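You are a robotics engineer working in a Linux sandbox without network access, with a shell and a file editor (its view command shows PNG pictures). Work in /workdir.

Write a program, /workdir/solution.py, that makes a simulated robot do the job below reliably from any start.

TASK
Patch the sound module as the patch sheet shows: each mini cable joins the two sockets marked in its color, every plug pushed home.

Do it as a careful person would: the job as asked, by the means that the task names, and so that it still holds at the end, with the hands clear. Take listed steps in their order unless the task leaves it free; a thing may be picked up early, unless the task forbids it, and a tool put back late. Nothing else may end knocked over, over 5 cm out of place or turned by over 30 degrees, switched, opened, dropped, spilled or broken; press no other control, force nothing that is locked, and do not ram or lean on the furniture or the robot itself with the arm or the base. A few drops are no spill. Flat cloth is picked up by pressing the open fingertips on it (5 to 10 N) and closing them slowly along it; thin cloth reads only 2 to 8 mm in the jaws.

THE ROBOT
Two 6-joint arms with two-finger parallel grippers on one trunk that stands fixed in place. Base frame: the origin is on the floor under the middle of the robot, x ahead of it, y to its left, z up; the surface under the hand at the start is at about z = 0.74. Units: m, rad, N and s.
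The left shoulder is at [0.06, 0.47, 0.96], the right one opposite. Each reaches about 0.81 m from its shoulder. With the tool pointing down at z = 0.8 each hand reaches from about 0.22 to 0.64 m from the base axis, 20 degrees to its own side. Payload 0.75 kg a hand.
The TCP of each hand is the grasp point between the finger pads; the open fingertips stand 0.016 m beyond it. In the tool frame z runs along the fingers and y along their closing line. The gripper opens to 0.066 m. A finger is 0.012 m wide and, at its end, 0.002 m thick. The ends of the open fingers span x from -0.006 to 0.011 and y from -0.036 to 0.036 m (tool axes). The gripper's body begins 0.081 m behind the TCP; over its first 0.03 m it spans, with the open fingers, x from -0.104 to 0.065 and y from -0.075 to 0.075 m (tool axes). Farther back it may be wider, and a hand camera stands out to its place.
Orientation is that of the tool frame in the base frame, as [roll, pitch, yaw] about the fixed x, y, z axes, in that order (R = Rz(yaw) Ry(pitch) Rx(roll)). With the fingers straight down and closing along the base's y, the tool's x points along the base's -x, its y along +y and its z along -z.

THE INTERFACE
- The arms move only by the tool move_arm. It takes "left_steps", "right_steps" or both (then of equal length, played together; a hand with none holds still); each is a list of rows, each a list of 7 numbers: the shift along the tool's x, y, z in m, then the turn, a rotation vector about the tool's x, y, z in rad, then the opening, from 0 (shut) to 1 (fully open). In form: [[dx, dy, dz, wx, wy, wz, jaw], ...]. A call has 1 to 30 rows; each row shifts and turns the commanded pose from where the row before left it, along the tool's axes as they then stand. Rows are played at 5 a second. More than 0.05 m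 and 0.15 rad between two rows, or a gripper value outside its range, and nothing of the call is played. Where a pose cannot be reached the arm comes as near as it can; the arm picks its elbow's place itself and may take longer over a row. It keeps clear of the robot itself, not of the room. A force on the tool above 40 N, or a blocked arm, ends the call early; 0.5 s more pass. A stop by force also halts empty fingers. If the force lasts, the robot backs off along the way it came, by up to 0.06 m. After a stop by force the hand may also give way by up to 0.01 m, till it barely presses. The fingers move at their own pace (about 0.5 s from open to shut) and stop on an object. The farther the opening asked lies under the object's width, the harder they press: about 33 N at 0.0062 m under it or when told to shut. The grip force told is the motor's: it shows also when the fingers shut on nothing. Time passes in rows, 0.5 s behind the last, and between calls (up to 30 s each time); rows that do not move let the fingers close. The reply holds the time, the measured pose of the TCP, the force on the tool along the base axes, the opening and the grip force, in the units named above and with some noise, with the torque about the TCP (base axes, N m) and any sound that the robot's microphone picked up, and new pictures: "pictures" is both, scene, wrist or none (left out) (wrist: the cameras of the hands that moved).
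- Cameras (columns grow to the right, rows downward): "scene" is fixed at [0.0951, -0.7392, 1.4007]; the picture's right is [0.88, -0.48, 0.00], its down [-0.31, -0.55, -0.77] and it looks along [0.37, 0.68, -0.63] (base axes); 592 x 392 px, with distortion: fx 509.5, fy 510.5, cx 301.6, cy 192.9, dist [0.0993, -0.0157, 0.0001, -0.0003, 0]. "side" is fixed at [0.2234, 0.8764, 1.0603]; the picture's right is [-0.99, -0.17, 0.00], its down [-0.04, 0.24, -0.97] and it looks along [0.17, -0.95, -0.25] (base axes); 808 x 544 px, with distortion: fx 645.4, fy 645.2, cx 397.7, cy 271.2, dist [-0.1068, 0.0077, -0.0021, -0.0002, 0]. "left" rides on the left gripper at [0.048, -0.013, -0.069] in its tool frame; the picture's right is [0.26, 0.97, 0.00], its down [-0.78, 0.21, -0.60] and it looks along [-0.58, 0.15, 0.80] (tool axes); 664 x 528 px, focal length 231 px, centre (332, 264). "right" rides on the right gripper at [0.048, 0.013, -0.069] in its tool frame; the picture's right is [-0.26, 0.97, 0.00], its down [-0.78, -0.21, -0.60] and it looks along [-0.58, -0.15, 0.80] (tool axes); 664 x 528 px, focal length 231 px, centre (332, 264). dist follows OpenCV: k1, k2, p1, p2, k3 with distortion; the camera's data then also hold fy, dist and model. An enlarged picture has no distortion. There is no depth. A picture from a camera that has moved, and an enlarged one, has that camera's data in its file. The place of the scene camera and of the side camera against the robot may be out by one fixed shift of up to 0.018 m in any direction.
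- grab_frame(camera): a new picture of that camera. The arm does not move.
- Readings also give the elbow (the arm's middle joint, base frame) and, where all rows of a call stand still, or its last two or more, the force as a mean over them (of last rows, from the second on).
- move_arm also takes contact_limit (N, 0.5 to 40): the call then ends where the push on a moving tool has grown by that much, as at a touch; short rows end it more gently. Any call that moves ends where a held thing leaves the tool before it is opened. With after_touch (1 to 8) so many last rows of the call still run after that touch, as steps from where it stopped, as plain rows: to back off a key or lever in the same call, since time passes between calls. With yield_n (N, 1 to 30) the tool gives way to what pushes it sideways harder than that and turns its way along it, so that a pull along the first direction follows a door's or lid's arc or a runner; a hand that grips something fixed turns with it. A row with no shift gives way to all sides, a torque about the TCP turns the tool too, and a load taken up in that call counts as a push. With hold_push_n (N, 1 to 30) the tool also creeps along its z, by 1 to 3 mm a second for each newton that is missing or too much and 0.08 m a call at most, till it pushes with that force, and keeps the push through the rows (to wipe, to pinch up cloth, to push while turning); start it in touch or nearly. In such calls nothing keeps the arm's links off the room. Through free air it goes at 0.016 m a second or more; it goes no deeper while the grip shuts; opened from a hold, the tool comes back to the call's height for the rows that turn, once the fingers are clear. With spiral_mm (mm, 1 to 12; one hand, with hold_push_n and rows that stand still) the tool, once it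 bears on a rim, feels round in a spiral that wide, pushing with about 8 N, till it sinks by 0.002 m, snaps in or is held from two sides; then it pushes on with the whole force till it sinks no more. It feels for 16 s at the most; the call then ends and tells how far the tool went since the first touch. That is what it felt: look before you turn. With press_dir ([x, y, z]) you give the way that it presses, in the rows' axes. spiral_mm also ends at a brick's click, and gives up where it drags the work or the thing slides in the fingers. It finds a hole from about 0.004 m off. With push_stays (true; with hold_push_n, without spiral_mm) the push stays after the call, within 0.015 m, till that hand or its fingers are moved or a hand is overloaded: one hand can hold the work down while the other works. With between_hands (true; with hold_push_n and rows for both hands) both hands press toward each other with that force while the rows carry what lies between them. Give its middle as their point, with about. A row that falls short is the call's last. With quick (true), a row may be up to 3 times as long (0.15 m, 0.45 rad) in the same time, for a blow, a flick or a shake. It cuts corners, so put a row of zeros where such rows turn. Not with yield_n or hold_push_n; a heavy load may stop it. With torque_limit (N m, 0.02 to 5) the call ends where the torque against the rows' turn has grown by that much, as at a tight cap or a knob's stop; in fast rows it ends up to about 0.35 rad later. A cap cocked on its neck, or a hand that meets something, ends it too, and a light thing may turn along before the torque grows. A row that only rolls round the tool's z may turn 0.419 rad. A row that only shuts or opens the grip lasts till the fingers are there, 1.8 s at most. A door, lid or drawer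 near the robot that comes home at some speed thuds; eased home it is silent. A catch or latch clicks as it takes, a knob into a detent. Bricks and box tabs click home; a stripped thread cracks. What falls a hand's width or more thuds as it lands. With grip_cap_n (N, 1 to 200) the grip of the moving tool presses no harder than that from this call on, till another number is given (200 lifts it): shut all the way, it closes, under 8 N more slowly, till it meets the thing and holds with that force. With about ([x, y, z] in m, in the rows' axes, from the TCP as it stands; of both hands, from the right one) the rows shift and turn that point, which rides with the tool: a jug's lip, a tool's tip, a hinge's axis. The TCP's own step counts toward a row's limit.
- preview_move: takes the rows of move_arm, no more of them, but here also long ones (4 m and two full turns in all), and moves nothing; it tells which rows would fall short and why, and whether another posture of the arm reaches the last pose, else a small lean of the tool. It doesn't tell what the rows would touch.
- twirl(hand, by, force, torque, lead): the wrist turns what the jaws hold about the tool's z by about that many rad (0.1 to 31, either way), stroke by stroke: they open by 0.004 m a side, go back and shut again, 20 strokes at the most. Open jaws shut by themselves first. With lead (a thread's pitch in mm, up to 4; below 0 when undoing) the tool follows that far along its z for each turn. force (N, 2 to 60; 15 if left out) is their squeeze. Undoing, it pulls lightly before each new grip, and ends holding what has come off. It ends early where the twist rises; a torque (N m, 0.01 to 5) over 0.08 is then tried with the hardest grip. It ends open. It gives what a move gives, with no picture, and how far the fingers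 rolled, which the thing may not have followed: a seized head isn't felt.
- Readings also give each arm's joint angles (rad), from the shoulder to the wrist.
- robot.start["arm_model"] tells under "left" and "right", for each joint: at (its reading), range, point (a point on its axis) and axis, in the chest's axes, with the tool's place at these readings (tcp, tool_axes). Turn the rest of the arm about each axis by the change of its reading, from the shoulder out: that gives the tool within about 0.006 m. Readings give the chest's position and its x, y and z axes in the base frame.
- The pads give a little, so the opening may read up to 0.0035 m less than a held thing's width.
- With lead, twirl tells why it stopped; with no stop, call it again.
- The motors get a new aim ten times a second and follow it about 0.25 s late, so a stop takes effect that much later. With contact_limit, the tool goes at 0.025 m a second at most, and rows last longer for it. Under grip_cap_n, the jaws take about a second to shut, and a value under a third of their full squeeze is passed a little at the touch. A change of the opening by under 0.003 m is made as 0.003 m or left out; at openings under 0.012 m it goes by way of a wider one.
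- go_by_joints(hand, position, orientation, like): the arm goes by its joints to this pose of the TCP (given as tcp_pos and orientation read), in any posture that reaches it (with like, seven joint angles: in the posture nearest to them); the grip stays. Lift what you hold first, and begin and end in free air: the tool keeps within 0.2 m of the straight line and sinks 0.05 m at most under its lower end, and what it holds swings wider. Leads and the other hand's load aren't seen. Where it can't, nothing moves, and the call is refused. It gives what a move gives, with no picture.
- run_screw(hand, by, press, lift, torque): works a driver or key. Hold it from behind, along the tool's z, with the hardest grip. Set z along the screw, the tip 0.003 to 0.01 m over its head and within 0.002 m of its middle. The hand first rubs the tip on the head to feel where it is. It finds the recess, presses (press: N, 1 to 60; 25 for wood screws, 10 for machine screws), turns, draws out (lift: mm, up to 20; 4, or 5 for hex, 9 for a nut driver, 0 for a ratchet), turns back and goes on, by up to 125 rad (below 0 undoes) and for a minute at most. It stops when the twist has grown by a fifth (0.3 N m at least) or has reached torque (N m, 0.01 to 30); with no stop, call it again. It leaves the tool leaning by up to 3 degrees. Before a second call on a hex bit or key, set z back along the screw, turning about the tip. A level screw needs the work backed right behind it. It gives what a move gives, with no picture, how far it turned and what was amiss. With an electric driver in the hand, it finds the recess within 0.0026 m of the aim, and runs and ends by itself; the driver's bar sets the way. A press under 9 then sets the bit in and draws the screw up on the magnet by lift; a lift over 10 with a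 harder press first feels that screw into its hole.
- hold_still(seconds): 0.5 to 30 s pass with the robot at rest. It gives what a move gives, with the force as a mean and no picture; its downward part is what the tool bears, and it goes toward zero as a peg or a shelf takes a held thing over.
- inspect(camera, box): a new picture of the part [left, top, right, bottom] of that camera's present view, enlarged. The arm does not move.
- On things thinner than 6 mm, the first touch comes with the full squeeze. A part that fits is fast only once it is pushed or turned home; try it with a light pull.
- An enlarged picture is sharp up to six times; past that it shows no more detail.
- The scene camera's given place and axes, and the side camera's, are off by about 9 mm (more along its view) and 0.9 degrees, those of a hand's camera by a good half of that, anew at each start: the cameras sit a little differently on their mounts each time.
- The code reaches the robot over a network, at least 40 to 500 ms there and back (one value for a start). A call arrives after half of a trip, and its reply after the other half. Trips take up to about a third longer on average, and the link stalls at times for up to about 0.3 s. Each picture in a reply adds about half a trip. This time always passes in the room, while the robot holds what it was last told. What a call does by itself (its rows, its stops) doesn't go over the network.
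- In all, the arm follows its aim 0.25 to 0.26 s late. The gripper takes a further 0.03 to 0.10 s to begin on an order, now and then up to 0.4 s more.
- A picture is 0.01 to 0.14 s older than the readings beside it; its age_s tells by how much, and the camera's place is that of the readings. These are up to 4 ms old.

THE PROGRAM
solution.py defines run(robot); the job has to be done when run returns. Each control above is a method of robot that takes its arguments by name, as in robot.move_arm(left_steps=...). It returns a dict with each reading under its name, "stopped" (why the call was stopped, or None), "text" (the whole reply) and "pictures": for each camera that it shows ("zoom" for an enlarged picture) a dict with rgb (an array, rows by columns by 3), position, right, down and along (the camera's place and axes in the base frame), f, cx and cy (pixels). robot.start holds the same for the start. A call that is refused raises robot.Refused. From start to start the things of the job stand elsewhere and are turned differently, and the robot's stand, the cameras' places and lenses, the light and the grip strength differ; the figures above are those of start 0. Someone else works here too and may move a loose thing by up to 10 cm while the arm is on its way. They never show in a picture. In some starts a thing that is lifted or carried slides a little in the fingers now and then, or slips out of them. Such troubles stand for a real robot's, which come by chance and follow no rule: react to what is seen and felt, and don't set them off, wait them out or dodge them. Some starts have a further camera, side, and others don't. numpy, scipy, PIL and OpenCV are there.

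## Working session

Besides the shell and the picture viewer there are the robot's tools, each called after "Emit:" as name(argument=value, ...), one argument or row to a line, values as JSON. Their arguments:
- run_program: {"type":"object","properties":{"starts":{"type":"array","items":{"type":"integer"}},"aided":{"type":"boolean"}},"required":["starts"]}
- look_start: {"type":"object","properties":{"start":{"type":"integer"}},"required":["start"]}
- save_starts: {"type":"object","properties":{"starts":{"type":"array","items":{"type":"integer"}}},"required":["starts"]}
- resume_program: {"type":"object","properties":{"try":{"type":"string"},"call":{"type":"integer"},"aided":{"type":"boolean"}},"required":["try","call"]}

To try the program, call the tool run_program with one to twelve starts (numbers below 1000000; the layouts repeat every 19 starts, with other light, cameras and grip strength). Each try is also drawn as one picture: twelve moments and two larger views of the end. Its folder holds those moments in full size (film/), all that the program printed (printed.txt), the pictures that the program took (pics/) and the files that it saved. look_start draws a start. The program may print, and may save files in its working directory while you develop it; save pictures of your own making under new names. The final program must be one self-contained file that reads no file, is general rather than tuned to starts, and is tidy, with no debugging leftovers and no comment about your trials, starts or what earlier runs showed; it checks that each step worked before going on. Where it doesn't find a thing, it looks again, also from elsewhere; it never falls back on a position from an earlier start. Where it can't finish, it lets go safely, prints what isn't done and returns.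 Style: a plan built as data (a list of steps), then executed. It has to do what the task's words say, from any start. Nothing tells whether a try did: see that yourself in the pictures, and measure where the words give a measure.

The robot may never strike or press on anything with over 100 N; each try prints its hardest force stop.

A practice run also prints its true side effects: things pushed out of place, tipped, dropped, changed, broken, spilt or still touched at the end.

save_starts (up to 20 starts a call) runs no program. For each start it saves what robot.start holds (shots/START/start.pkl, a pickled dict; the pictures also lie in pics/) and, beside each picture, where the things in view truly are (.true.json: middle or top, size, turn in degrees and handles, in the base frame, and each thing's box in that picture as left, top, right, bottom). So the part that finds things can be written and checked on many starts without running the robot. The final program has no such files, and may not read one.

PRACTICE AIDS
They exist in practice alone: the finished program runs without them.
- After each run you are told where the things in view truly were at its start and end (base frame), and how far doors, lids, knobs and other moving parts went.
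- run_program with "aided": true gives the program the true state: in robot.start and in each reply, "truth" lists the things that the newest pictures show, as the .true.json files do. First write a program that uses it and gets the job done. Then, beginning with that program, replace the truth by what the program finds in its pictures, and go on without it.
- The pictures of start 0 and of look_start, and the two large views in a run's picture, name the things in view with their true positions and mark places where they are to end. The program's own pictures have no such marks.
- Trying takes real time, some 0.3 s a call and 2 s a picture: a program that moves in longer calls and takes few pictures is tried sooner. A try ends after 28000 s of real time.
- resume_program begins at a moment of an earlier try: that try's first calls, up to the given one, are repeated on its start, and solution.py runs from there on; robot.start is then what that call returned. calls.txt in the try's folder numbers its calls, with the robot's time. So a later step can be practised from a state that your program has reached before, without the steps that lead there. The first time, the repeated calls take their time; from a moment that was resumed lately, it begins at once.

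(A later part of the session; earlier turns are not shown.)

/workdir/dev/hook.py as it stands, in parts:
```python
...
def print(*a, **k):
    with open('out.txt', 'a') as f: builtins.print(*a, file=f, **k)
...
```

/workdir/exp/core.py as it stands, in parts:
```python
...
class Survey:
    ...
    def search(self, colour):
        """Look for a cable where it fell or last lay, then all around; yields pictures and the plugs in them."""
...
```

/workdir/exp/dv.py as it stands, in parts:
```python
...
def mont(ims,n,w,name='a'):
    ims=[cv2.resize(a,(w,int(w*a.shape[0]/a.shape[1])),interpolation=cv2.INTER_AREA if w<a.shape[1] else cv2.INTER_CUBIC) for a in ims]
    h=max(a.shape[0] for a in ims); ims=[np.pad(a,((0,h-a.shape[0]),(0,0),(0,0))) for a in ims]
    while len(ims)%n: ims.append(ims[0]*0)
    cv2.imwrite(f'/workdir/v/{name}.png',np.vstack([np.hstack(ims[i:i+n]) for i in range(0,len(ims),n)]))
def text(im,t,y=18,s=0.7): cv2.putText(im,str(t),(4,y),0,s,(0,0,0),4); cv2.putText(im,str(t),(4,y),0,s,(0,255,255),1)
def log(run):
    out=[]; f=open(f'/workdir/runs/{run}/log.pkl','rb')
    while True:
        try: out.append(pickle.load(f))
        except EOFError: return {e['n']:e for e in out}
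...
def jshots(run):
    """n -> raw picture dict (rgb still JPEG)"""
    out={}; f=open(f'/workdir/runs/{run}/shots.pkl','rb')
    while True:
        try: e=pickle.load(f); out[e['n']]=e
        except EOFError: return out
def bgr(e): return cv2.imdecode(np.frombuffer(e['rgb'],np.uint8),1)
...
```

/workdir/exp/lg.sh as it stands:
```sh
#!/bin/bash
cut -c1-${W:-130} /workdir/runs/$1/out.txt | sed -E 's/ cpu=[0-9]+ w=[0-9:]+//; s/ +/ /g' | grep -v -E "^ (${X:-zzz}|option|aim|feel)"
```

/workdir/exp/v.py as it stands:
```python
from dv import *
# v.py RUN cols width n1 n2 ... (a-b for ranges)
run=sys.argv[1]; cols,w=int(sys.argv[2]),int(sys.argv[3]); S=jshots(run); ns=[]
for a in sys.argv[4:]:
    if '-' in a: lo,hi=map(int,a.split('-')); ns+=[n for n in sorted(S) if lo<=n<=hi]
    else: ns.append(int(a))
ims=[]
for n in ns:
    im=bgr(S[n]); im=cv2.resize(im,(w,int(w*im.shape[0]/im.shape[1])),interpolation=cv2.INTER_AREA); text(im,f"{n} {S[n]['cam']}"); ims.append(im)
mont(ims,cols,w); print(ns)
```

```bash
cd /workdir/exp && cat > t200.py <<'E'
from dv import *
L=log('037_start77')
for n in list(range(271,297)):
    e=L[n]
    if e['name']!='move_arm': continue
    a=e['arms'][0]
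    rows=np.array(e['kw'].get('left_steps',[[0]*7]))
    t=e['text']
    m=re.search(r'left_joint angles: (\[.*?\])',t)
    f=re.search(r'left_wrist_force: (\[.*?\])',t)
    print(n,len(rows),list(e['kw']),a['pose'][:3,3].round(3),a['joints'].round(2),m and m[1],f and f[1],'STOP' if 'stopped' in t else '')
print(L[274]['text'])
print(np.array(L[274]['kw']['left_steps']).round(3))
E
python3 t200.py
```

```text
271 1 ['right_steps'] [ 0.449 -0.059  0.904] [-0.84  0.94  0.68 -0.37  1.14 -0.09] [0.838, 0.937, 0.0, 0.675, 0.365, 1.138, 0.087] [-1.6, 1.4, 0.3] 
272 1 ['right_steps'] [ 0.449 -0.058  0.904] [-0.84  0.94  0.68 -0.37  1.14 -0.09] [0.838, 0.939, 0.0, 0.675, 0.365, 1.138, 0.087] [-1.0, 1.3, 0.4] 
273 15 ['left_steps', 'right_steps'] [ 0.449 -0.058  0.904] [-0.84  0.94  0.68 -0.37  1.14 -0.09] [1.213, 0.962, 0.0, 0.901, -0.709, 0.581, 1.634] [3.4, 11.4, -5.4] 
274 14 ['left_steps'] [ 0.374 -0.163  0.869] [-1.21  0.96  0.9   0.71  0.58 -1.64] [1.216, 0.955, 0.0, 0.962, -0.504, 0.529, 0.845] [0.2, 7.0, 0.5] STOP
275 7 ['left_steps'] [ 0.346 -0.164  0.841] [-1.22  0.95  0.96  0.5   0.53 -0.84] [1.22, 0.935, 0.0, 0.946, -0.576, 0.559, 1.134] [2.7, 6.8, -0.3] 
276 1 ['left_steps', 'grip_cap_n'] [ 0.354 -0.164  0.862] [-1.22  0.93  0.95  0.58  0.56 -1.13] [1.22, 0.935, 0.0, 0.948, -0.576, 0.557, 1.134] [6.2, -2.7, -3.1] 
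278 1 ['right_steps', 'grip_cap_n'] [ 0.353 -0.164  0.861] [-1.22  0.93  0.95  0.57  0.56 -1.13] [1.22, 0.935, 0.0, 0.949, -0.576, 0.557, 1.134] [5.8, -0.6, -4.0] 
279 1 ['right_steps'] [ 0.353 -0.164  0.861] [-1.22  0.93  0.95  0.58  0.56 -1.14] [1.22, 0.935, 0.0, 0.949, -0.576, 0.555, 1.134] [5.6, 0.0, -2.9] 
280 6 ['left_steps', 'right_steps'] [ 0.353 -0.164  0.861] [-1.22  0.93  0.95  0.58  0.56 -1.14] [1.236, 0.963, 0.0, 0.904, -0.794, 0.586, 1.745] [4.0, 21.7, -7.4] 
281 12 ['left_steps'] [ 0.366 -0.168  0.872] [-1.24  0.96  0.91  0.8   0.59 -1.75] [1.25, 0.96, 0.0, 0.96, -0.709, 0.572, 1.11] [0.3, 5.9, 0.8] STOP
282 6 ['left_steps'] [ 0.345 -0.164  0.846] [-1.25  0.96  0.96  0.71  0.57 -1.11] [1.251, 0.944, 0.0, 0.941, -0.749, 0.6, 1.344] [3.2, 13.5, -3.7] 
283 1 ['left_steps', 'grip_cap_n'] [ 0.351 -0.165  0.865] [-1.25  0.94  0.94  0.75  0.6  -1.35] [1.251, 0.944, 0.0, 0.941, -0.745, 0.602, 1.339] [7.3, -0.2, -4.3] 
285 1 ['right_steps', 'grip_cap_n'] [ 0.351 -0.165  0.865] [-1.25  0.94  0.94  0.75  0.6  -1.34] [1.251, 0.944, 0.0, 0.942, -0.745, 0.6, 1.339] [7.2, 0.9, -4.4] 
286 1 ['right_steps'] [ 0.351 -0.164  0.865] [-1.25  0.94  0.94  0.75  0.6  -1.34] [1.25, 0.944, 0.0, 0.942, -0.745, 0.6, 1.339] [6.8, 0.7, -3.4] 
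287 4 ['left_steps', 'right_steps'] [ 0.351 -0.164  0.865] [-1.25  0.94  0.94  0.75  0.6  -1.34] [1.257, 1.044, 0.0, 0.705, -0.717, 0.798, 1.515] [4.9, 27.1, -8.5] 
288 11 ['left_steps'] [ 0.366 -0.17   0.876] [-1.26  1.04  0.71  0.72  0.8  -1.52] [1.262, 1.023, 0.0, 0.846, -0.716, 0.672, 1.197] [-0.3, 9.6, 1.1] STOP
289 6 ['left_steps'] [ 0.349 -0.168  0.842] [-1.26  1.02  0.85  0.72  0.67 -1.2 ] [1.26, 1.028, 0.0, 0.764, -0.695, 0.756, 1.333] [0.8, 14.0, -1.0] 
290 1 ['left_steps', 'grip_cap_n'] [ 0.357 -0.169  0.864] [-1.26  1.03  0.77  0.7   0.76 -1.34] [1.26, 1.028, 0.0, 0.763, -0.7, 0.759, 1.344] [1.6, 6.1, -2.0] 
292 1 ['right_steps', 'grip_cap_n'] [ 0.358 -0.168  0.864] [-1.26  1.03  0.76  0.7   0.76 -1.35] [1.26, 1.028, 0.0, 0.761, -0.7, 0.761, 1.344] [2.5, 6.5, -2.5] 
293 1 ['right_steps'] [ 0.358 -0.168  0.864] [-1.26  1.03  0.76  0.7   0.76 -1.35] [1.26, 1.028, 0.0, 0.761, -0.7, 0.763, 1.344] [2.8, 6.1, -2.4] 
294 6 ['left_steps', 'right_steps'] [ 0.358 -0.168  0.864] [-1.26  1.03  0.76  0.7   0.77 -1.35] [1.215, 0.955, 0.0, 1.115, -1.251, 0.283, 2.033] [0.0, 4.7, 1.1] STOP
295 5 ['left_steps', 'right_steps'] [ 0.354 -0.17   0.835] [-1.22  0.95  1.12  1.25  0.28 -2.04] [1.216, 0.92, 0.0, 1.058, -1.129, 0.377, 1.883] [-0.3, 11.8, -1.7] 
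296 1 ['left_steps', 'grip_cap_n'] [ 0.368 -0.171  0.873] [-1.22  0.92  1.06  1.13  0.38 -1.88] [1.218, 0.922, 0.0, 1.056, -1.129, 0.382, 1.883] [1.4, 8.4, -2.4] 
time: 443.5
left_tcp_pos: [0.3462, -0.1638, 0.8412]
left_orientation: [-3.0, 0.773, 2.48]
left_wrist_force: [0.2, 7.0, 0.5]
left_moment: [-0.12, -0.01, -0.07]
left_opening: 0.0095
left_finger_force: 32.9
left_joint angles: [1.216, 0.955, 0.0, 0.962, -0.504, 0.529, 0.845]
left_elbow: [0.1569, 0.208, 1.085]
right_tcp_pos: [0.2979, -0.2424, 1.1046]
right_orientation: [-3.14, 0.438, -2.648]
right_wrist_force: [-0.3, -0.2, -0.6]
right_moment: [0.08, -0.07, 0.0]
right_opening: 0.0238
right_finger_force: 0.1
right_joint angles: [0.855, -0.361, 0.0, 1.854, -0.161, 1.241, 0.38]
right_elbow: [0.027, -0.5079, 1.262]
left joints allow a turn about the tool's z of: [3.84, -2.094]
chest position: [-0.0002, 0.0002, 0.9599]
chest axes: [[1.0, 0.0, 0.0], [0.0, 1.0, 0.0], [0.0, 0.0, 1.0]]
stops so far: 1
stopped in row 11 (left hand): the arm was blocked; the commanded pose is now the measured one
[[-0.002 -0.003 -0.003  0.005 -0.001  0.004  0.   ]
 [-0.006 -0.008 -0.008  0.015 -0.003  0.013  0.   ]
 [-0.004 -0.008 -0.008  0.017  0.002  0.037  0.   ]
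 [ 0.004 -0.004 -0.003  0.011  0.018  0.079  0.   ]
 [ 0.005 -0.005 -0.004  0.015  0.02   0.094  0.   ]
 [ 0.005 -0.007 -0.004  0.019  0.02   0.105  0.   ]
 [ 0.004 -0.008 -0.005  0.023  0.018  0.111  0.   ]
 [ 0.004 -0.008 -0.005  0.025  0.015  0.111  0.   ]
 [ 0.002 -0.008 -0.004  0.025  0.011  0.105  0.   ]
 [ 0.001 -0.008 -0.004  0.023  0.007  0.095  0.   ]
 [ 0.001 -0.006 -0.003  0.02   0.003  0.079  0.   ]
 [-0.    -0.005 -0.002  0.015  0.001  0.059  0.   ]
 [-0.    -0.003 -0.001  0.009  0.     0.037  0.   ]
 [-0.    -0.001 -0.     0.003 -0.     0.013  0.   ]]
```

```bash
cd /workdir/exp && python3 - <<'E'
from dv import *
S=jshots('037_start77'); print([(n,S[n]['cam']) for n in sorted(S) if 240<n<400])
E
ls /workdir/runs/037_start77/film; python3 v.py 037_start77 3 500 246 277 284 291 382 383
```

```text
[(242, 'left'), (244, 'left'), (245, 'right'), (247, 'right'), (249, 'right'), (251, 'right'), (253, 'right'), (255, 'right'), (257, 'right'), (259, 'right'), (262, 'right'), (264, 'right'), (267, 'right'), (269, 'right'), (277, 'left'), (284, 'left'), (291, 'left'), (297, 'left'), (304, 'left'), (311, 'left'), (318, 'left'), (325, 'left'), (332, 'left'), (339, 'left'), (347, 'left'), (354, 'left'), (361, 'left'), (368, 'left'), (375, 'left'), (383, 'left'), (384, 'right'), (385, 'scene'), (387, 'right'), (389, 'right'), (391, 'right'), (393, 'right')]
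00_0s.png
01_42s.png
02_90s.png
03_135s.png
04_190s.png
05_298s.png
06_406s.png
07_620s.png
08_724s.png
09_808s.png
10_949s.png
11_1058s.pngTraceback (most recent call last):
  File "/workdir/exp/v.py", line 9, in <module>
    im=bgr(S[n]); im=cv2.resize(im,(w,int(w*im.shape[0]/im.shape[1])),interpolation=cv2.INTER_AREA); text(im,f"{n} {S[n]['cam']}"); ims.append(im)
           ~^^^
KeyError: 246
```

View /workdir/v/a.png

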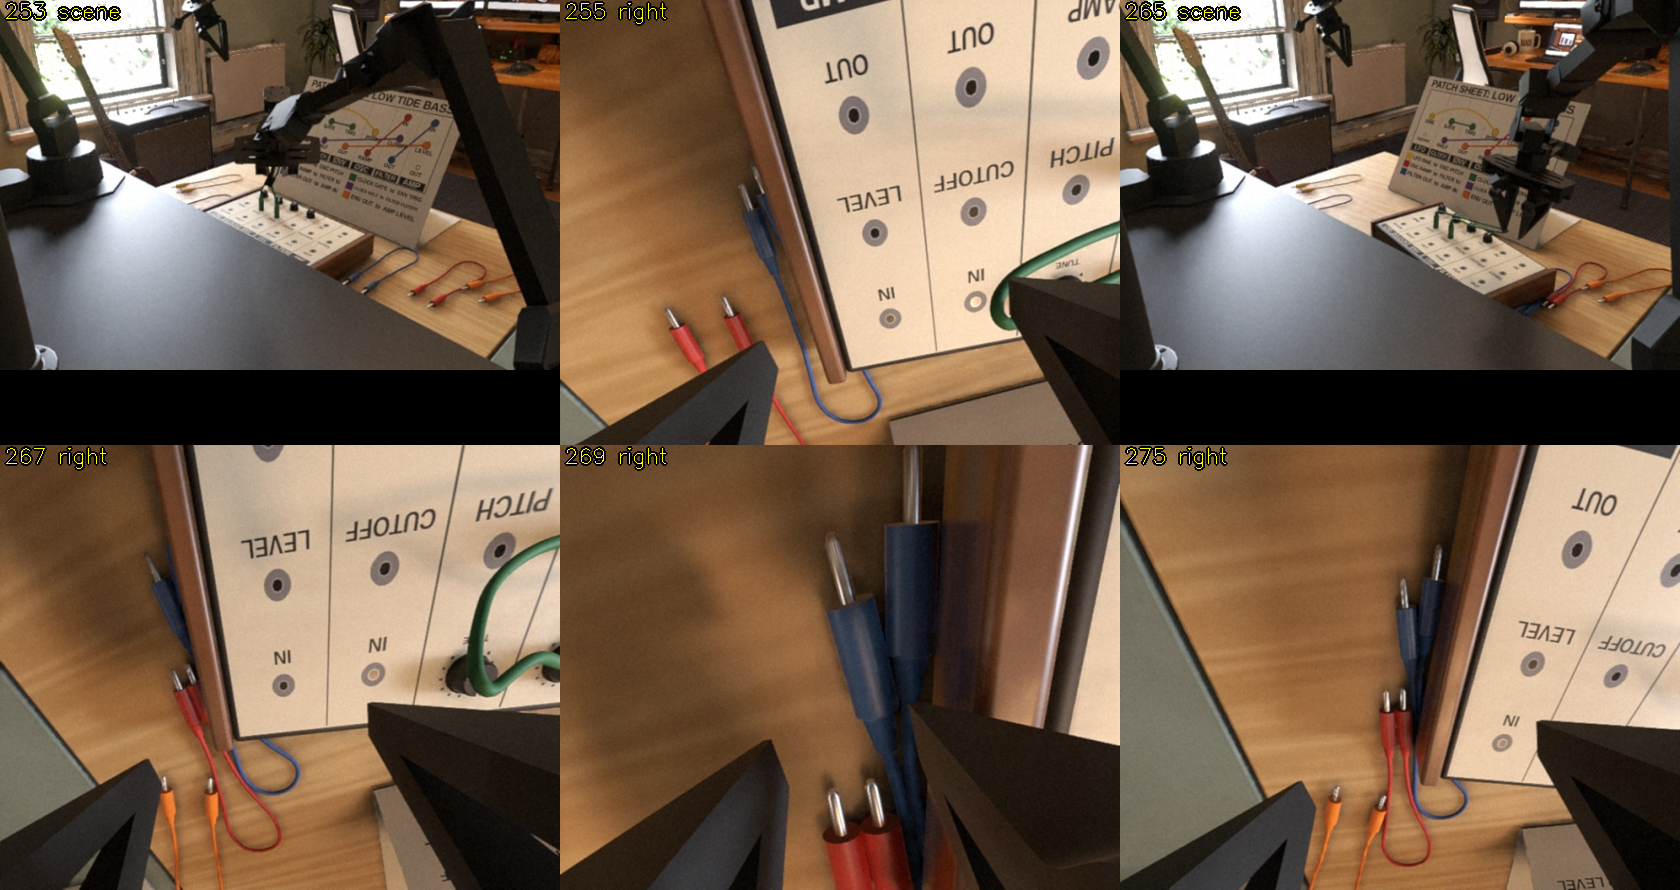

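```bash
cd /workdir/exp && python3 v.py 037_start77 3 500 247 277 284 291 383 385
```

```text
[247, 277, 284, 291, 383, 385]
```

View /workdir/v/a.png

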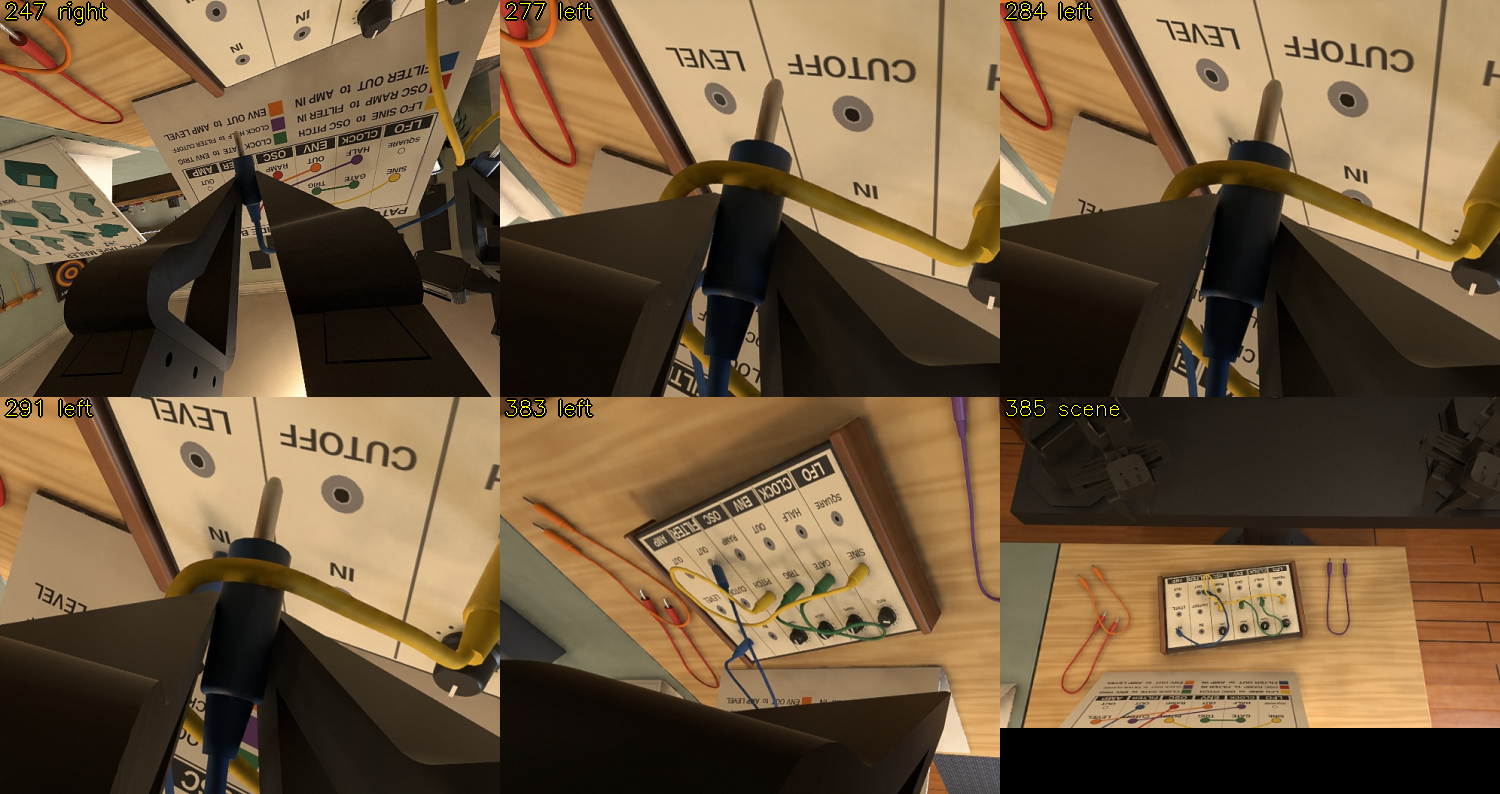

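```bash
cd /workdir; W=150 X="home|over|approach" exp/lg.sh 037_start81 | awk '/pick green/{f=1} /pick yellow/{f=0} f' | cut -c1-130 | head -120
```

```text
[8 t=10] pick green
 pick [1.52, inf, 0.46, inf] left [0.436 0.318 0.742] 85.0 0.024499999999999997
 flanks 0.0 0.0 0 0
 touch 9.3 short 3.9 0.757 [-7.7 1.9 8.8]
 shut 0.0099 [ 1.7 -1. -3.3]
 resting [ 0. 0. -0.001] 240 0.9 [ 0.3 0.4 -0.4 -0.6 0.4 -0. ] 0.064
[18 t=34] swivel left
 swivel 0.0144 47.7 [-5.2 7.3 16.1]
 grip 1.03 gain 0.26 back 23.7 depth 2.5 [59. -1.4]
[23 t=43] lift left
[26 t=56] take_hanging right
 shut 0.0094 [-0.2 -0.1 0.4]
 grip 1.09 gain 0.3 back 29.3 depth 9.7 [60.6 -3.2]
[39 t=74] spread
 grip 1.17 gain 0.05 back 23.6 depth 2.1 [60.5 -0.4]
 grip 1.11 gain 0.1 back 28.8 depth 9.0 [55.1 -3.2]
[42 t=81] hover ('right', (1, 2), 52)
 hover 9.61 [ 0.96 1.16 0.78 -0.84 0.3 1. ]
 panel [-16.7 6.9 -7.5] 160 0.94
[44 t=86] enter ('right', (1, 2), 52)
 grip 1.19 gain 0.09 back 28.8 depth 9.0 [56.9 -2.3]
 pin [-0.4 0.4 27.7] [0.7 0.6] 139 0.86 [-3.3 -6.3 3.2] 3
 grip 1.14 gain 0.06 back 28.8 depth 8.9 [55.9 -2.1]
 pin [0.6 2.2 9. ] [0.3 0.9] 146 0.79 [-3.8 -6.9 2.2] 4
 crossing 0
 try -0.3 [0. 0. 0.] 1.5
 standing 1.1 [ 1.8 1.2 -3. ] [3.4 4.4] rim 3.4 held [ 1.1 -0.4 -3.4] [-3. -5.6 6.1]
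 drive 5 False [-0.5 0.3 -4.6] [-1.2 -1.3 1.7]
 standing 1.07 [-2. -1.1 -3.7] [-7.2 -3.5] rim 3.1 held [ 3.9 1.8 -4.4] [-1.2 -1.3 1.7]
[52 t=98] push_home ('right', (1, 2), 52)
 drive 5 False [-2.3 -1. -3.6] [2.8 0.9 1.2]
 standing 1.07 [-1.4 -0.8 -3.8] [-4.6 -2. ] rim 3.4 held [ 3.6 1.5 -4.5] [2.8 0.9 1.2]
 drive 9 False [-1.9 -0.8 -3.5] [ 3.4 5. -2.2]
 standing 1.11 [-0.8 -0.2 -4.5] [-2. 0.5] rim 4.5 held [ 2.8 0.8 -5.1] [ 3.4 5. -2.2]
[57 t=106] take_standing ('right', (1, 2), 52)
 standing 1.32 [ 1.1 0.8 -4.6] [1.1 1.5] rim 4.5 held [ -0.9 -2.4 -13.9] [ 2.5 6.4 -3.4]
 regrip [ 7.4 -0.7 1. ]
 regrip [-6. -0.2 -2.8]
 regrip [1.6 1. 0.5]
 shut 0.0092 [-6.5 -6.8 0. ]
 SHORT 67 n: row 2 (row 2: joint 2 at its end (1 is at the shoulder); short by 0.01 m and 0.017 rad)
 drive 30 False [ -0.5 -0.4 -12.6] [0.4 0.6 8.5]
 standing 1.19 [ 0.1 0.1 -9.1] [-1.7 -0.1] rim 8.8 held [-0.6 1.4 -8.4] [0.4 0.6 8.5]
[70 t=122] take_standing ('right', (1, 2), 52)
 standing 1.22 [ 1.1 1.4 -9. ] [0.1 2.3] rim 8.9 held [ -5.2 -12. -34.4] [ 4.5 8.6 -2.6]
 regrip [ 3.6 -0.5 1.8]
 regrip [ 1.6 1. -0.2]
 shut 0.0092 [0.1 0.6 0.2]
 SHORT 78 n: row 3 (row 3: joint 2 at its end (1 is at the shoulder); short by 0.031 m and 0.052 rad)
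 drive 34 False [ 0.5 -0.9 -5.8] [5.3 6.1 3.1]
 standing 1.18 [ 0. 0. -9.1] [-0.5 0.1] rim 9.0 held [-1. 1.3 -8.7] [5.3 6.1 3.1]
[81 t=135] take_standing ('right', (1, 2), 52)
 standing 1.29 [ 0.4 0.5 -9.3] [-0.9 0.4] rim 9.0 held [ -5.7 -4.8 -21.4] [ 5.4 8.7 -2.6]
 regrip [ 3.3 -1.3 1.7]
 regrip [-0.7 0.2 -0.8]
 shut 0.0092 [-5.5 -5.6 -5. ]
 SHORT 89 n: row 2 (row 2: joint 2 at its end (1 is at the shoulder); short by 0.022 m and 0.035 rad)
 drive 37 False [ 0.7 0. -3.9] [4.6 7. 5. ]
 standing 1.07 [-0.2 -0.1 -9.9] [-0.6 1.1] rim 9.9 held [ -0.7 0.2 -10.4] [4.6 7. 5. ]
[92 t=148] take_standing ('right', (1, 2), 52)
 standing 1.26 [-0.7 0.2 -9.8] [-1.2 0.7] rim 9.8 held [ -5.1 -10.1 -31.6] [ 4.2 8.2 -3.8]
 regrip [2.8 0.9 0.3]
 regrip [-4.6 0.3 -2.3]
 regrip [ 0.3 0.1 -0.2]
 shut 0.0092 [2. 0.6 0.2]
 STOPPED 102 stopped in row 6 (right hand): the arm was blocked; the commanded pose is now the measured one
 pulled [0.4 0.9 0.4]
 standing 1.14 [ 0.3 0.3 -9.5] [1.5 1.5] rim 9.8 held [-0.4 0.3 -8.8] [0.4 0.9 0.4]
 STOPPED 105 stopped in row 6 (right hand): the arm was blocked; the commanded pose is now the measured one
 pulled [1.6 0.8 0.4]
 standing 1.18 [-0.7 -0.3 -7.4] [-2.9 -2.4] rim 7.0 held [ 0.5 1.1 -6.4] [1.6 0.8 0.4]
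 STOPPED 108 stopped in row 6 (right hand): the arm was blocked; the commanded pose is now the measured one
 pulled [1.1 1.7 1.4]
 standing 1.16 [-0.7 -0.3 -5.5] [-2.6 -3.5] rim 5.0 held [ 0.8 1.6 -4.5] [1.1 1.7 1.4]
 lifted -0.2
 STOPPED 113 stopped in row 5 (right hand): the arm was blocked; the commanded pose is now the measured one
 pulled [-0.6 -3.6 0. ]
 standing 1.31 [-0.8 -0.3 -2.4] [-0.7 -1.2] rim 2.4 held [-1.4 -0.7 -1. ] [-0.6 -3.6 0. ]
 lifted 4.8
green: the green plug is jammed
[118 t=178] recover green
 grip 1.21 gain 0.09 back 23.7 depth 2.2 [60.5 -0.8]
[122 t=183] hover ('right', (1, 2), 52)
 hover 5.61 [ 0.92 1.17 0.7 -0.1 0.37 0.13]
 panel [-13. 0.3 -11.3] 171 0.83
[124 t=184] push_home ('right', (1, 2), 52)
[124 t=184] take_standing ('right', (1, 2), 52)
 standing 0.39 [ 4.4 -1.9 -6.6] [6.1 0.3] rim 6.9 held [ 1.3 -1.2 -7.7] [-4.3 -7.4 2.9]
 unsure 1.0 0.008
green: the green plug is not seen in its socket
[126 t=187] recover green
 grip 1.12 gain 0.06 back 24.1 depth 3.2 [59. -1.2]
[130 t=193] hover ('right', (1, 2), 52)
 hover 5.61 [ 0.92 1.17 0.7 -0.1 0.37 0.13]
 panel [-13.3 0.7 -11.1] 175 0.87
[132 t=195] push_home ('right', (1, 2), 52)
[132 t=195] take_standing ('right', (1, 2), 52)
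 standing 0.4 [ 2.5 -3.1 4.5] [ 1.5 -3.5] rim -4.6 held [ 1.9 0.7 -8. ] [-4.8 -7.4 1.9]
 unsure 1.0 0.008
green: the green plug is not seen in its socket
[134 t=198] recover green
 grip 1.14 gain 0.06 back 23.9 depth 2.5 [60.5 -1.3]
[138 t=204] take_hanging right
 shut 0.0097 [ 1. -0.6 -0.5]
 grip 1.2 gain 0.48 back 27.5 depth 8.9 [57.6 -2.7]
[152 t=228] spread
 grip 1.13 gain 0.02 back 23.9 depth 2.7 [59.6 -0.4]
 grip 1.22 gain 0.12 back 27.3 depth 8.2 [54.7 -2.4]
[155 t=234] hover ('right', (1, 2), 52)
 hover 9.38 [ 0.87 1.15 0.8 0.59 0.27 -0.64]
 panel [-18.7 3.8 -12.6] 148 0.84
[157 t=240] enter ('right', (1, 2), 52)
 grip 1.29 gain 0.08 back 27.1 depth 7.9 [57.6 -1.3]
 pin [-0.6 -0.4 27. ] [-0.1 -0. ] 152 0.85 [-6. -5.5 1.6] 3
 grip 1.27 gain 0.07 back 27.3 depth 8.2 [55.2 -1.7]
 pin [ 0.7 -0.2 9.6] [0. 0.8] 141 0.77 [-4.5 -4.4 2.4] 4
 crossing 0
 try -0.3 [0. 0. 0.] 1.5
 grip 1.23 gain 0.06 back 27.2 depth 7.8 [56.1 -1.4]
 pin [ 1.8 1.9 10.2] [0.6 1.8] 144 0.79 [-0.3 -0.1 2. ] 5
```

```bash
cd /workdir && for s in 74 75; do echo "=== $s"; W=150 X="home|over|approach" exp/lg.sh 037_start$s | grep -B22 -A22 "not in its socket" | cut -c1-130; done
```

```text
=== 74
 drive 30 False [-0.3 -0.2 -5.7] [-1.3 -3. 9.5]
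 standing 0.96 [ -2.9 -1.2 -10. ] [-5. -2.7] rim 10.2 held [ -0.4 1.4 -13.4] [-1.3 -3. 9.5]
[632 t=895] take_standing ('right', (1, 5), 48)
 standing 1.11 [-1.6 -1.2 -9.2] [-3.2 -2.6] rim 9.3 held [ 1. 1.7 -5.9] [ 3.4 5.1 -3.2]
 regrip [-2.1 0.7 -0.4]
 shut 0.0097 [ 0.7 1.4 -1.4]
 drive 34 False [-0.4 -0.4 -5. ] [-3.4 -5.7 6.4]
 standing 0.97 [ -1.3 -0.7 -10.1] [-0.9 0.1] rim 10.4 held [ -0.7 0.8 -13.5] [-3.4 -5.7 6.4]
[640 t=904] take_standing ('right', (1, 5), 48)
 standing 1.11 [-1.3 -1.2 -8.7] [-1. -1.7] rim 9.2 held [ 2. 1.1 -6. ] [ 2.9 5.2 -3.3]
 regrip [-2.2 0.4 -0.7]
 shut 0.0097 [0.1 1.2 0.4]
 drive 37 False [-0.5 -0.3 -4.5] [-3.5 -3.4 11.6]
 standing 0.92 [-1. -1. -9.9] [-0.2 -1.5] rim 10.2 held [ -0. 1. -13.4] [-3.5 -3.4 11.6]
[648 t=913] take_standing ('right', (1, 5), 48)
 standing 1.1 [-1.5 -1.4 -8.9] [-2.6 -2.2] rim 9.1 held [ 0.4 -0.7 -8. ] [ 3.4 4.9 -3.4]
 regrip [-1.3 -0.9 0.1]
 shut 0.0097 [3.3 2.7 0. ]
 pulled [ 1.1 1.3 -1.6]
 standing 0.28 [ 1.5 -1.9 -6.8] [ 4. -1.2] rim 6.9 held [11.8 10.2 45.4] [ 1.1 1.3 -1.6]
 unsure 1.0 -0.04440271101830645
 lifted 18.8
orange: the orange plug is not in its socket
[657 t=923] recover orange
 grip 0.98 gain 0.06 back 33.5 depth 10.8 [50.2 -1.2]
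 grip 1.05 gain 0.19 back 29.0 depth 9.4 [58.3 -0.8]
[661 t=925] hover ('right', (1, 5), 48)
 hover 2.97 [ 0.7 0.78 1.6 1.69 0.65 -2.2 ]
 panel [-24.9 2. -10.6] 221 0.67
[663 t=931] enter ('right', (1, 5), 48)
 grip 1.04 gain 0.06 back 28.7 depth 8.9 [49.3 -0.9]
 pin [-0.2 -0.2 26.3] [1.5 4.2] 184 0.59 [-5.2 -3.3 1.9] 2
 grip 1.11 gain 0.05 back 28.5 depth 8.4 [48.8 -0.9]
 pin [1.4 2.9 7.5] [1.2 3.9] 181 0.59 [-3.8 -4.2 1.3] 3
 grip 1.09 gain 0.03 back 28.9 depth 9.2 [48.5 -1.2]
 pin [-0.5 2.2 9.7] [0. 0.8] 177 0.61 [ 0. -0.7 -3.8] 4
 crossing 136
 sweep [ 0.2 -1.2 5.4] [-0.52 0.85 0. ] [-0.4 -0.92 0. ]
 grip 1.09 gain 0.04 back 29.0 depth 9.5 [50.6 -0.8]
 pin [-11.7 21.2 22.3] [0.1 0.7] 190 0.61 [ 1.3 0.6 -3.1] 5
 grip 1.03 gain 0.05 back 29.7 depth 10.6 [49.7 -1.4]
 pin [-0.8 -1. 31.6] [ 0. -0.7] 193 0.6 [ 3.8 3.8 -4.3] 6
 grip 1.09 gain 0.03 back 29.1 depth 9.6 [49. -1.]
 pin [ 1. -0.3 7. ] [ 0.9 -0.1] 152 0.46 [-0.5 0.1 1.5] 7
 crossing 220
=== 75
[588 t=875] take_standing ('left', (0, 2), 48)
 standing 1.04 [ 0.3 0.1 -11.4] [ 1.6 -0.7] rim 11.6 held [ -1.9 1.4 -12.6] [ 3.3 -6.4 -2.7]
 regrip [4.2 2. 2.4]
 regrip [ 1.9 -0.3 -0.1]
 shut 0.0091 [-1.4 3.4 -0.9]
 drive 34 False [ 0.2 -0.1 -1.9] [-5.2 5. 0.4]
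 standing 0.68 [ -1.3 -0.1 -11.1] [-1.6 -0.5] rim 11.3 held [ -2. -0.4 -20.7] [-5.2 5. 0.4]
[598 t=886] take_standing ('left', (0, 2), 48)
 standing 1.03 [ 0.1 0.1 -11.4] [ 0.2 -0.7] rim 11.4 held [ 0.1 1.5 -12.1] [ 2.1 -6.4 -2.9]
 regrip [ 2.6 -1. 1.4]
 regrip [-0.1 0.2 -0.1]
 shut 0.0099 [ 0.9 -1.8 0.4]
 drive 37 False [ 0. 0.6 -2.7] [-2. -0.4 3.6]
 standing 0.67 [ -2.1 0.2 -11.1] [-3.4 0.7] rim 11.2 held [ -2.3 -0.2 -19.2] [-2. -0.4 3.6]
[608 t=896] take_standing ('left', (0, 2), 48)
 standing 1.11 [ -0.1 0.1 -11.5] [-0.8 -0. ] rim 11.4 held [-0.9 -1.1 -9. ] [ 2.9 -6.7 -3.9]
 regrip [0.9 0.4 1.5]
 shut 0.0095 [-0.1 1.1 1. ]
 pulled [ 0.8 -2.1 -0.8]
 standing 0.31 [ 0.9 0.8 -7.5] [2. 1.2] rim 7.2 held [ 11.7 -10.6 43. ] [ 0.8 -2.1 -0.8]
 unsure 1.0 -0.041808334006049025
 lifted 15.3
orange: the orange plug is not in its socket
[617 t=906] recover orange
 grip 1.03 gain 0.24 back 31.5 depth 8.8 [53. 2.2]
[621 t=910] hover ('left', (0, 2), 48)
 hover 1.7 [-1.17 0.9 1.27 1.18 0.87 -1.89]
 panel [ 0.2 -7.7 1.1] 264 0.73
[624 t=915] enter ('left', (0, 2), 48)
 grip 1.07 gain 0.09 back 32.1 depth 10.3 [51.9 1.7]
 pin [ 0.6 0.1 30. ] [ 0.5 -0.1] 155 0.55 [-2.5 6.3 1.2] 2
 grip 0.97 gain 0.03 back 32.7 depth 11.5 [50.9 2.2]
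 pin [ 0.3 -1.3 10.2] [ 0.7 -0.3] 166 0.6 [-2. 5.4 1.8] 3
 crossing 99
 sweep [ 1.4 -4.7 11.5] [ 0.37 -0.93 0. ] [-0.98 -0.18 0. ]
 grip 0.97 gain 0.05 back 31.7 depth 9.2 [52.1 0.9]
 pin [ 9.2 -23.2 17.9] [-0. -0.3] 144 0.48 [ 2.9 -4.3 -1.9] 4
 grip 1.02 gain 0.02 back 30.9 depth 7.6 [56.2 0.7]
 pin [ 2. 0.9 29.6] [-0.8 -0.1] 168 0.63 [ 3.5 -8.3 -3. ] 5
 grip 1.0 gain 0.05 back 31.9 depth 9.5 [52.2 1.6]
 pin [-0.3 0.4 9. ] [0.7 0. ] 154 0.55 [ 0.9 -1.1 2.3] 6
 crossing 0
 try -0.3 [0. 0. 0.] 1.5
 grip 0.95 gain 0.02 back 32.1 depth 10.5 [51.4 1.6]
 pin [ 0.5 -2.8 9.7] [1. 0.1] 161 0.57 [-2.5 2.7 1.6] 7
```

```bash
cd /workdir && W=150 X="home|over|approach|grip|pin|regrip" exp/lg.sh 037_start81 | awk '/\[157 t/{f=1} /pick red/{f=0} f' | cut -c1-130 | head -90; grep -c SHORT runs/037_start*/out.txt runs/034_start*/out.txt
```

```text
[157 t=240] enter ('right', (1, 2), 52)
 crossing 0
 try -0.3 [0. 0. 0.] 1.5
 standing 1.25 [-0.5 -0.7 -2.9] [-2.2 -0.9] rim 2.8 held [ 0.3 0.3 -3. ] [-5. -5.1 3.9]
 drive 5 False [-0.2 0.3 -5. ] [-6.7 -7.6 6.1]
 standing 1.12 [ 0.1 0.4 -4.9] [-3.8 -2.3] rim 4.3 held [ 1.8 2. -5.2] [-6.7 -7.6 6.1]
[167 t=254] push_home ('right', (1, 2), 52)
 HEARD 168 heard: snap
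 SHORT 168 n: row 3 (row 3: joint 2 at its end (1 is at the shoulder); short by 0.02 m and 0.035 rad)
 drive 30 True [-1.2 -0.8 -8.8] [ 9.2 11.7 1.6]
 standing 1.02 [ -0.3 -0. -14.3] [-1.2 0. ] rim 14.2 held [ 0.4 0.5 -15.7] [ 9.2 11.7 1.6]
[173 t=264] hover ('left', (1, 1), 48)
 hover 2.71 [-0.82 0.65 1.92 2.01 0.69 -2.52]
 panel [ 6.5 10.3 -4.2] 262 0.92
[176 t=273] enter ('left', (1, 1), 48)
 crossing 0
 try -0.3 [0. 0. 0.] 1.5
 standing 1.02 [-1.3 -0. -3.6] [-0.6 1. ] rim 3.7 held [-0.2 -0.2 -3.7] [-5. 3.7 5.5]
 drive 5 False [ 0.3 0.4 -4.3] [-10. 4.6 4. ]
 standing 1.06 [-1. 0. -8.3] [-2.3 1.2] rim 8.2 held [ 0.3 -0.3 -8.5] [-10. 4.6 4. ]
[186 t=286] push_home ('left', (1, 1), 48)
[187 t=289] take_standing ('left', (1, 1), 48)
 standing 1.33 [-0.1 -0. -8.3] [-0.4 1. ] rim 8.3 held [ 3.9 4.4 -4.7] [-1.1 0.4 -3.3]
 shut 0.0097 [ 2.7 -2.4 -0.6]
 HEARD 193 heard: snap
 drive 30 True [-0.3 0.3 -5.6] [-0.3 1.4 3.4]
 standing 0.99 [ -0.7 0.2 -14.4] [-1.6 -0.2] rim 14.4 held [ -0.8 0.6 -14.8] [-0.3 1.4 3.4]
[197 t=301] pick yellow
 pick [0.4, inf, 0.4, inf] left [0.396 0.485 0.741] 85.0 0.024499999999999997
 flanks 0.0 0.0 0 0
 touch 10.8 short 3.9 0.7564 [-12.9 -2. 13.9]
 shut 0.0099 [ 0.8 0.9 -3.1]
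 resting [0. 0. 0.] 150 1.1 [-0.2 0.6 -0.7 0.3 0.8 0.2] 0.069
[210 t=319] swivel left
 swivel 0.0098 47.4 [-7.5 0.7 8.2]
[215 t=329] lift left
[217 t=336] take_hanging right
 shut 0.0094 [-1.5 -1.4 0.2]
[230 t=355] spread
[233 t=362] hover ('right', (1, 3), 48)
 hover 3.05 [ 0.96 1.03 0.94 -0.61 0.45 0.77]
 panel [-1.6 -6.9 -7.4] 295 0.83
[235 t=367] enter ('right', (1, 3), 48)
 crossing 0
 try -0.3 [0. 0. 0.] 1.5
 standing 1.05 [ 0.1 0.3 -3.5] [1.3 0.6] rim 3.6 held [-0.5 -0.1 -3.3] [-3.1 -4.6 5.3]
 drive 5 False [ 0.5 -0.1 -4.7] [-7.7 -9.9 4.6]
 standing 1.03 [-0.1 0.2 -7.9] [-1.3 -1.3] rim 7.6 held [ 0.1 0.3 -7.7] [-7.7 -9.9 4.6]
[247 t=384] push_home ('right', (1, 3), 48)
[248 t=386] take_standing ('right', (1, 3), 48)
 standing 1.17 [ 0.4 0.2 -7.5] [ 2.1 -0.1] rim 7.7 held [ -3.6 -1.8 -19.5] [ 3.9 7.5 -2.9]
 shut 0.0097 [-2.2 -3. 0. ]
 HEARD 256 heard: snap
 drive 30 True [ 0.1 -0.4 -6.4] [-2.4 1.1 9.5]
 standing 0.93 [ -0. -0.3 -14.1] [-1. -1.] rim 14.0 held [ -1.4 0.5 -18.4] [-2.4 1.1 9.5]
[260 t=401] hover ('left', (1, 0), 48)
 hover 2.07 [-0.25 0.61 2. -1.99 0.75 2.6 ]
 panel [11.4 -6.4 7.2] 317 0.82
[263 t=408] enter ('left', (1, 0), 48)
 crossing 0
 try -0.3 [0. 0. 0.] 1.5
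 standing 0.98 [ 0.5 0.8 -2.4] [-1.2 -1. ] rim 2.5 held [ 0.1 1.4 -2.5] [-6.2 3.8 4.8]
 drive 5 False [-0.6 -1.2 -5.5] [-9.9 5.4 4.6]
 standing 0.88 [ 0.6 0.3 -7.3] [-1.5 -0. ] rim 7.1 held [ 0.5 -0.1 -7.4] [-9.9 5.4 4.6]
[279 t=429] push_home ('left', (1, 0), 48)
[280 t=432] take_standing ('left', (1, 0), 48)
 standing 1.08 [-0.1 0.4 -7.1] [-1.4 -0.2] rim 7.2 held [ 8.4 4.7 -2.1] [-1.2 1.1 -2.8]
 shut 0.0097 [-0.7 0.2 -0.2]
 HEARD 286 heard: snap
 drive 30 True [-0.1 0.2 -6. ] [-8. 7.5 8.8]
 standing 0.96 [ -0.3 1.4 -13.7] [-0.7 0.7] rim 14.0 held [ 0.2 0. -15.8] [-8. 7.5 8.8]
runs/037_start72/out.txt:0
runs/037_start73/out.txt:0
runs/037_start74/out.txt:0
runs/037_start75/out.txt:0
runs/037_start76/out.txt:0
runs/037_start77/out.txt:1
runs/037_start78/out.txt:0
runs/037_start79/out.txt:0
runs/037_start80/out.txt:1
runs/037_start81/out.txt:4
runs/037_start82/out.txt:0
runs/037_start83/out.txt:2
runs/034_start59/out.txt:0
runs/034_start61/out.txt:0
runs/034_start62/out.txt:1
runs/034_start63/out.txt:0
runs/034_start64/out.txt:1
runs/034_start65/out.txt:2
runs/034_start66/out.txt:0
runs/034_start67/out.txt:0
runs/034_start68/out.txt:4
runs/034_start69/out.txt:1
runs/034_start70/out.txt:0
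runs/034_start71/out.txt:0
```

```bash
cd /workdir && W=150 X="home|approach" exp/lg.sh 037_start80 | grep -B28 -A14 "module has moved" | cut -c1-150; echo; W=150 exp/lg.sh 037_start73 | grep -B12 -A8 "STOPPED" | cut -c1-150
```

```text
 grip 1.08 gain 0.32 back 27.8 depth 0.5 [62.2 1.2]
 pin [ 0.3 -1.1 21.3] [-1.4 -3.1] 117 0.46 [-3.8 -2.7 2.1] 1
 grip 1.1 gain 0.02 back 27.9 depth 0.8 [62.2 1.4]
 pin [-2.2 2.3 9.7] [-0.2 0.1] 115 0.48 [1.8 1.6 1.8] 2
 crossing 0
 try -0.3 [0. 0. 0.] 1.5
 grip 1.09 gain 0.02 back 27.9 depth 0.7 [62.7 1.3]
 pin [2.5 1.3 9.6] [-0.1 0.2] 104 0.42 [-0.7 -0.7 0.7] 3
 standing 1.05 [ 0.6 2. -2. ] [-0.1 2.3] rim 2.0 held [ 0.4 1.3 -2.1] [0.4 0.7 2.8]
 drive 5 False [-0.6 -0.7 -5.9] [ 4.4 5. -0.6]
 standing 1.01 [ 1. 2.9 -7.2] [0.9 3.3] rim 7.2 held [ 0.1 1.5 -7.4] [ 4.4 5. -0.6]
[456 t=617] push_home ('right', (2, 5), 48)
[457 t=619] take_standing ('right', (2, 5), 48)
 lost False (np.int64(81), np.float64(0.42403587150964317))
 standing 0.97 [ 1.2 2.6 -8. ] [1.5 3. ] rim 7.3 held [ 7.8 -6.4 -5.8] [-0.6 -0.7 -3.4]
 regrip [-1.4 -0.7 -0.9]
 shut 0.0097 [-0.8 -1.6 0.1]
 HEARD 464 heard: snap
 drive 30 True [ 0.2 -0.9 -6.3] [-0.9 -0.8 4.1]
 standing 0.87 [ -0.5 -2.9 -14.3] [-3. -6.7] rim 14.1 held [ 0.5 -1.3 -13.7] [-0.9 -0.8 4.1]
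 drive 34 False [-0.2 0.8 -1.3] [ -9. -10.9 6.5]
 standing 0.85 [ 0.2 -3.1 -13.9] [-2.3 -7.4] rim 13.5 held [ 1. -1.1 -17. ] [ -9. -10.9 6.5]
 STOPPED 468 stopped in row 5 (right hand): the force on the tool passed its limit at 43 N (the readings are from after the stop); the commanded pos
 drive 37 False [-0.5 0.5 0. ] [-3.8 -4.3 3.9]
 standing 0.89 [ 0.5 -1.9 -13.9] [-1.5 -5.2] rim 13.5 held [ 1.1 -0.8 -17.2] [-3.8 -4.3 3.9]
[472 t=636] hover ('left', (0, 4), 48)
 hover 1.56 [-1.24 0.84 1.36 1.16 0.83 -1.93]
 panel [-39.9 -1.6 -9.2] 162 0.65
blue: the module has moved
[475 t=642] recover blue
 grip 1.01 gain 0.12 back 35.8 depth 11.2 [55.2 3.2]
[479 t=646] hover ('left', (0, 4), 48)
 hover 2.35 [-1.34 0.86 1.31 1.05 1.04 -2.03]
 panel [-23.7 -12.1 -12.5] 265 0.76
[482 t=652] enter ('left', (0, 4), 48)
 grip 1.02 gain 0.17 back 35.8 depth 10.3 [51.2 3. ]
 pin [-2.3 -1.8 39.3] [ 0.8 -0.8] 191 0.57 [-0.5 -1.7 2.3] 2
 grip 1.2 gain 0.25 back 35.3 depth 9.5 [57.6 0.2]
 pin [0.1 0.6 8. ] [-0.9 -0.3] 197 0.59 [-1.5 6.7 2.9] 3
 crossing 0
 try -0.3 [0. 0. 0.] 1.5
 grip 1.18 gain 0.29 back 35.5 depth 9.0 [54.6 -0.5]
 pin [ 1.4 -3.5 6.9] [-3. -4.4] 219 0.62 [-0.6 3.6 2.2] 1

 order ('green', 'yellow', 'red', 'purple', 'blue', 'orange')
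[10 t=13] pick green
 pick [0.41, inf, 0.38, inf] left [0.288 0.258 0.738] 85.0 0.024499999999999997
 flanks 0.0 0.0 0 0
 over [-13.8 8.9 -37.1] [0.304 0.2621 0.7435] [-1. -0.01 0.03] [-0.2 -0.9 1.4]
 over [ -3.7 -3.1 -12.9] [0.3069 0.262 0.7454] [-1. -0.01 0.02] [-2.8 1.5 1.4]
 over [ 0.7 0.6 -0.2] [0.3074 0.2628 0.7454] [-1. -0.01 0.02] [-3.7 2.4 2. ]
 touch 11.2 short 3.7 0.7583 [-6.6 7.4 10.4]
 shut 0.0097 [-0.5 -0.3 -3.8]
 resting [ 0.014 0.027 -0.002] 225 1.3 [ 0.5 0.4 -0.3 -0.6 0.4 0.1] 0.111
[26 t=41] swivel left
 STOPPED 28 stopped in row 6 (left hand): the force on the tool passed its limit at 45 N (the readings are from after the stop); the commanded pose 
 swivel 0.0179 42.8 [-0.4 -0.4 1.8]
 grip 1.0 gain 0.38 back 24.9 depth 2.2 [64.7 -0.5]
 swivel 0.0189 46.5 [-2.3 2.2 11.9]
 grip 1.04 gain 0.09 back 25.1 depth 2.5 [62.2 -0.3]
 swivel 0.0193 48.6 [-2.3 2.1 10.5]
 grip 1.04 gain 0.06 back 25.2 depth 2.8 [60.7 -0.1]
 swivel 0.0173 39.6 [-2.3 2.9 16.9]
 grip 1.06 gain 0.08 back 25.2 depth 2.8 [61. -0.8]
```

```bash
cd /workdir/exp && cat > fin.py <<'E'
from dv import *
# fin.py RUNPREFIX starts... : last look-over picture of each start
ims=[]
for s in sys.argv[2:]:
    run=f'{sys.argv[1]}_start{s}'; S=jshots(run); n=sorted(S)[-1]
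    im=bgr(S[n]); h,w=im.shape[:2]; im=im[int(h*.12):int(h*.88),int(w*.1):int(w*.9)].copy(); text(im,f"{s} {n} {S[n]['cam']}"); ims.append(im)
mont(ims,3,600)
E
python3 fin.py 037 72 73 74 75 76 78; for s in 72 73 74 75 76 77 78 79 80 81 82 83; do echo -n "$s: "; awk '/^\[/{if(last!="" && snap){printf "%s ", last}; last=""; snap=0} /heard: snap/{snap=1} /standing .* rim/{match($0,/rim [-0-9.]+/); last=substr($0,RSTART+4,RLENGTH-4)} END{print ""}' ../runs/037_start$s/out.txt; done
```

```text
72: 14.4 14.3 14.2 14.5 14.4 14.3 14.1 14.2 14.3 15.1 14.1 14.3 
73: 14.3 14.3 14.1 14.0 14.4 15.9 14.5 14.1 14.5 14.3 14.0 14.5 
74: 14.2 14.2 13.8 14.1 14.3 14.2 14.3 14.2 14.4 14.4 12.8 14.6 
75: 14.3 14.4 14.0 14.1 14.4 14.3 14.3 14.4 14.4 13.9 14.2 14.2 
76: 14.4 14.2 13.9 14.0 14.2 14.4 14.6 14.3 14.4 14.4 14.1 14.5 
77: 14.2 14.3 14.0 14.1 14.1 14.3 14.3 14.6 14.1 14.5 14.2 
78: 14.4 14.3 14.0 14.0 14.4 14.2 14.6 14.2 14.2 14.4 14.2 14.4 
79: 14.3 14.3 14.2 14.0 14.4 14.7 14.6 14.3 14.4 14.6 13.7 14.1 
80: 14.3 14.4 13.9 14.0 14.3 14.5 14.6 14.2 13.5 14.6 14.1 14.3 
81: 14.2 14.4 14.0 14.0 14.3 14.3 14.4 14.3 14.3 14.3 14.0 14.4 
82: 14.3 14.2 13.9 14.0 13.8 14.3 14.3 14.5 14.4 14.5 14.0 14.3 
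83: 14.2 14.4 14.1 14.0 14.2 14.5 14.6 14.3 2.2 14.1 14.2 14.3 
```

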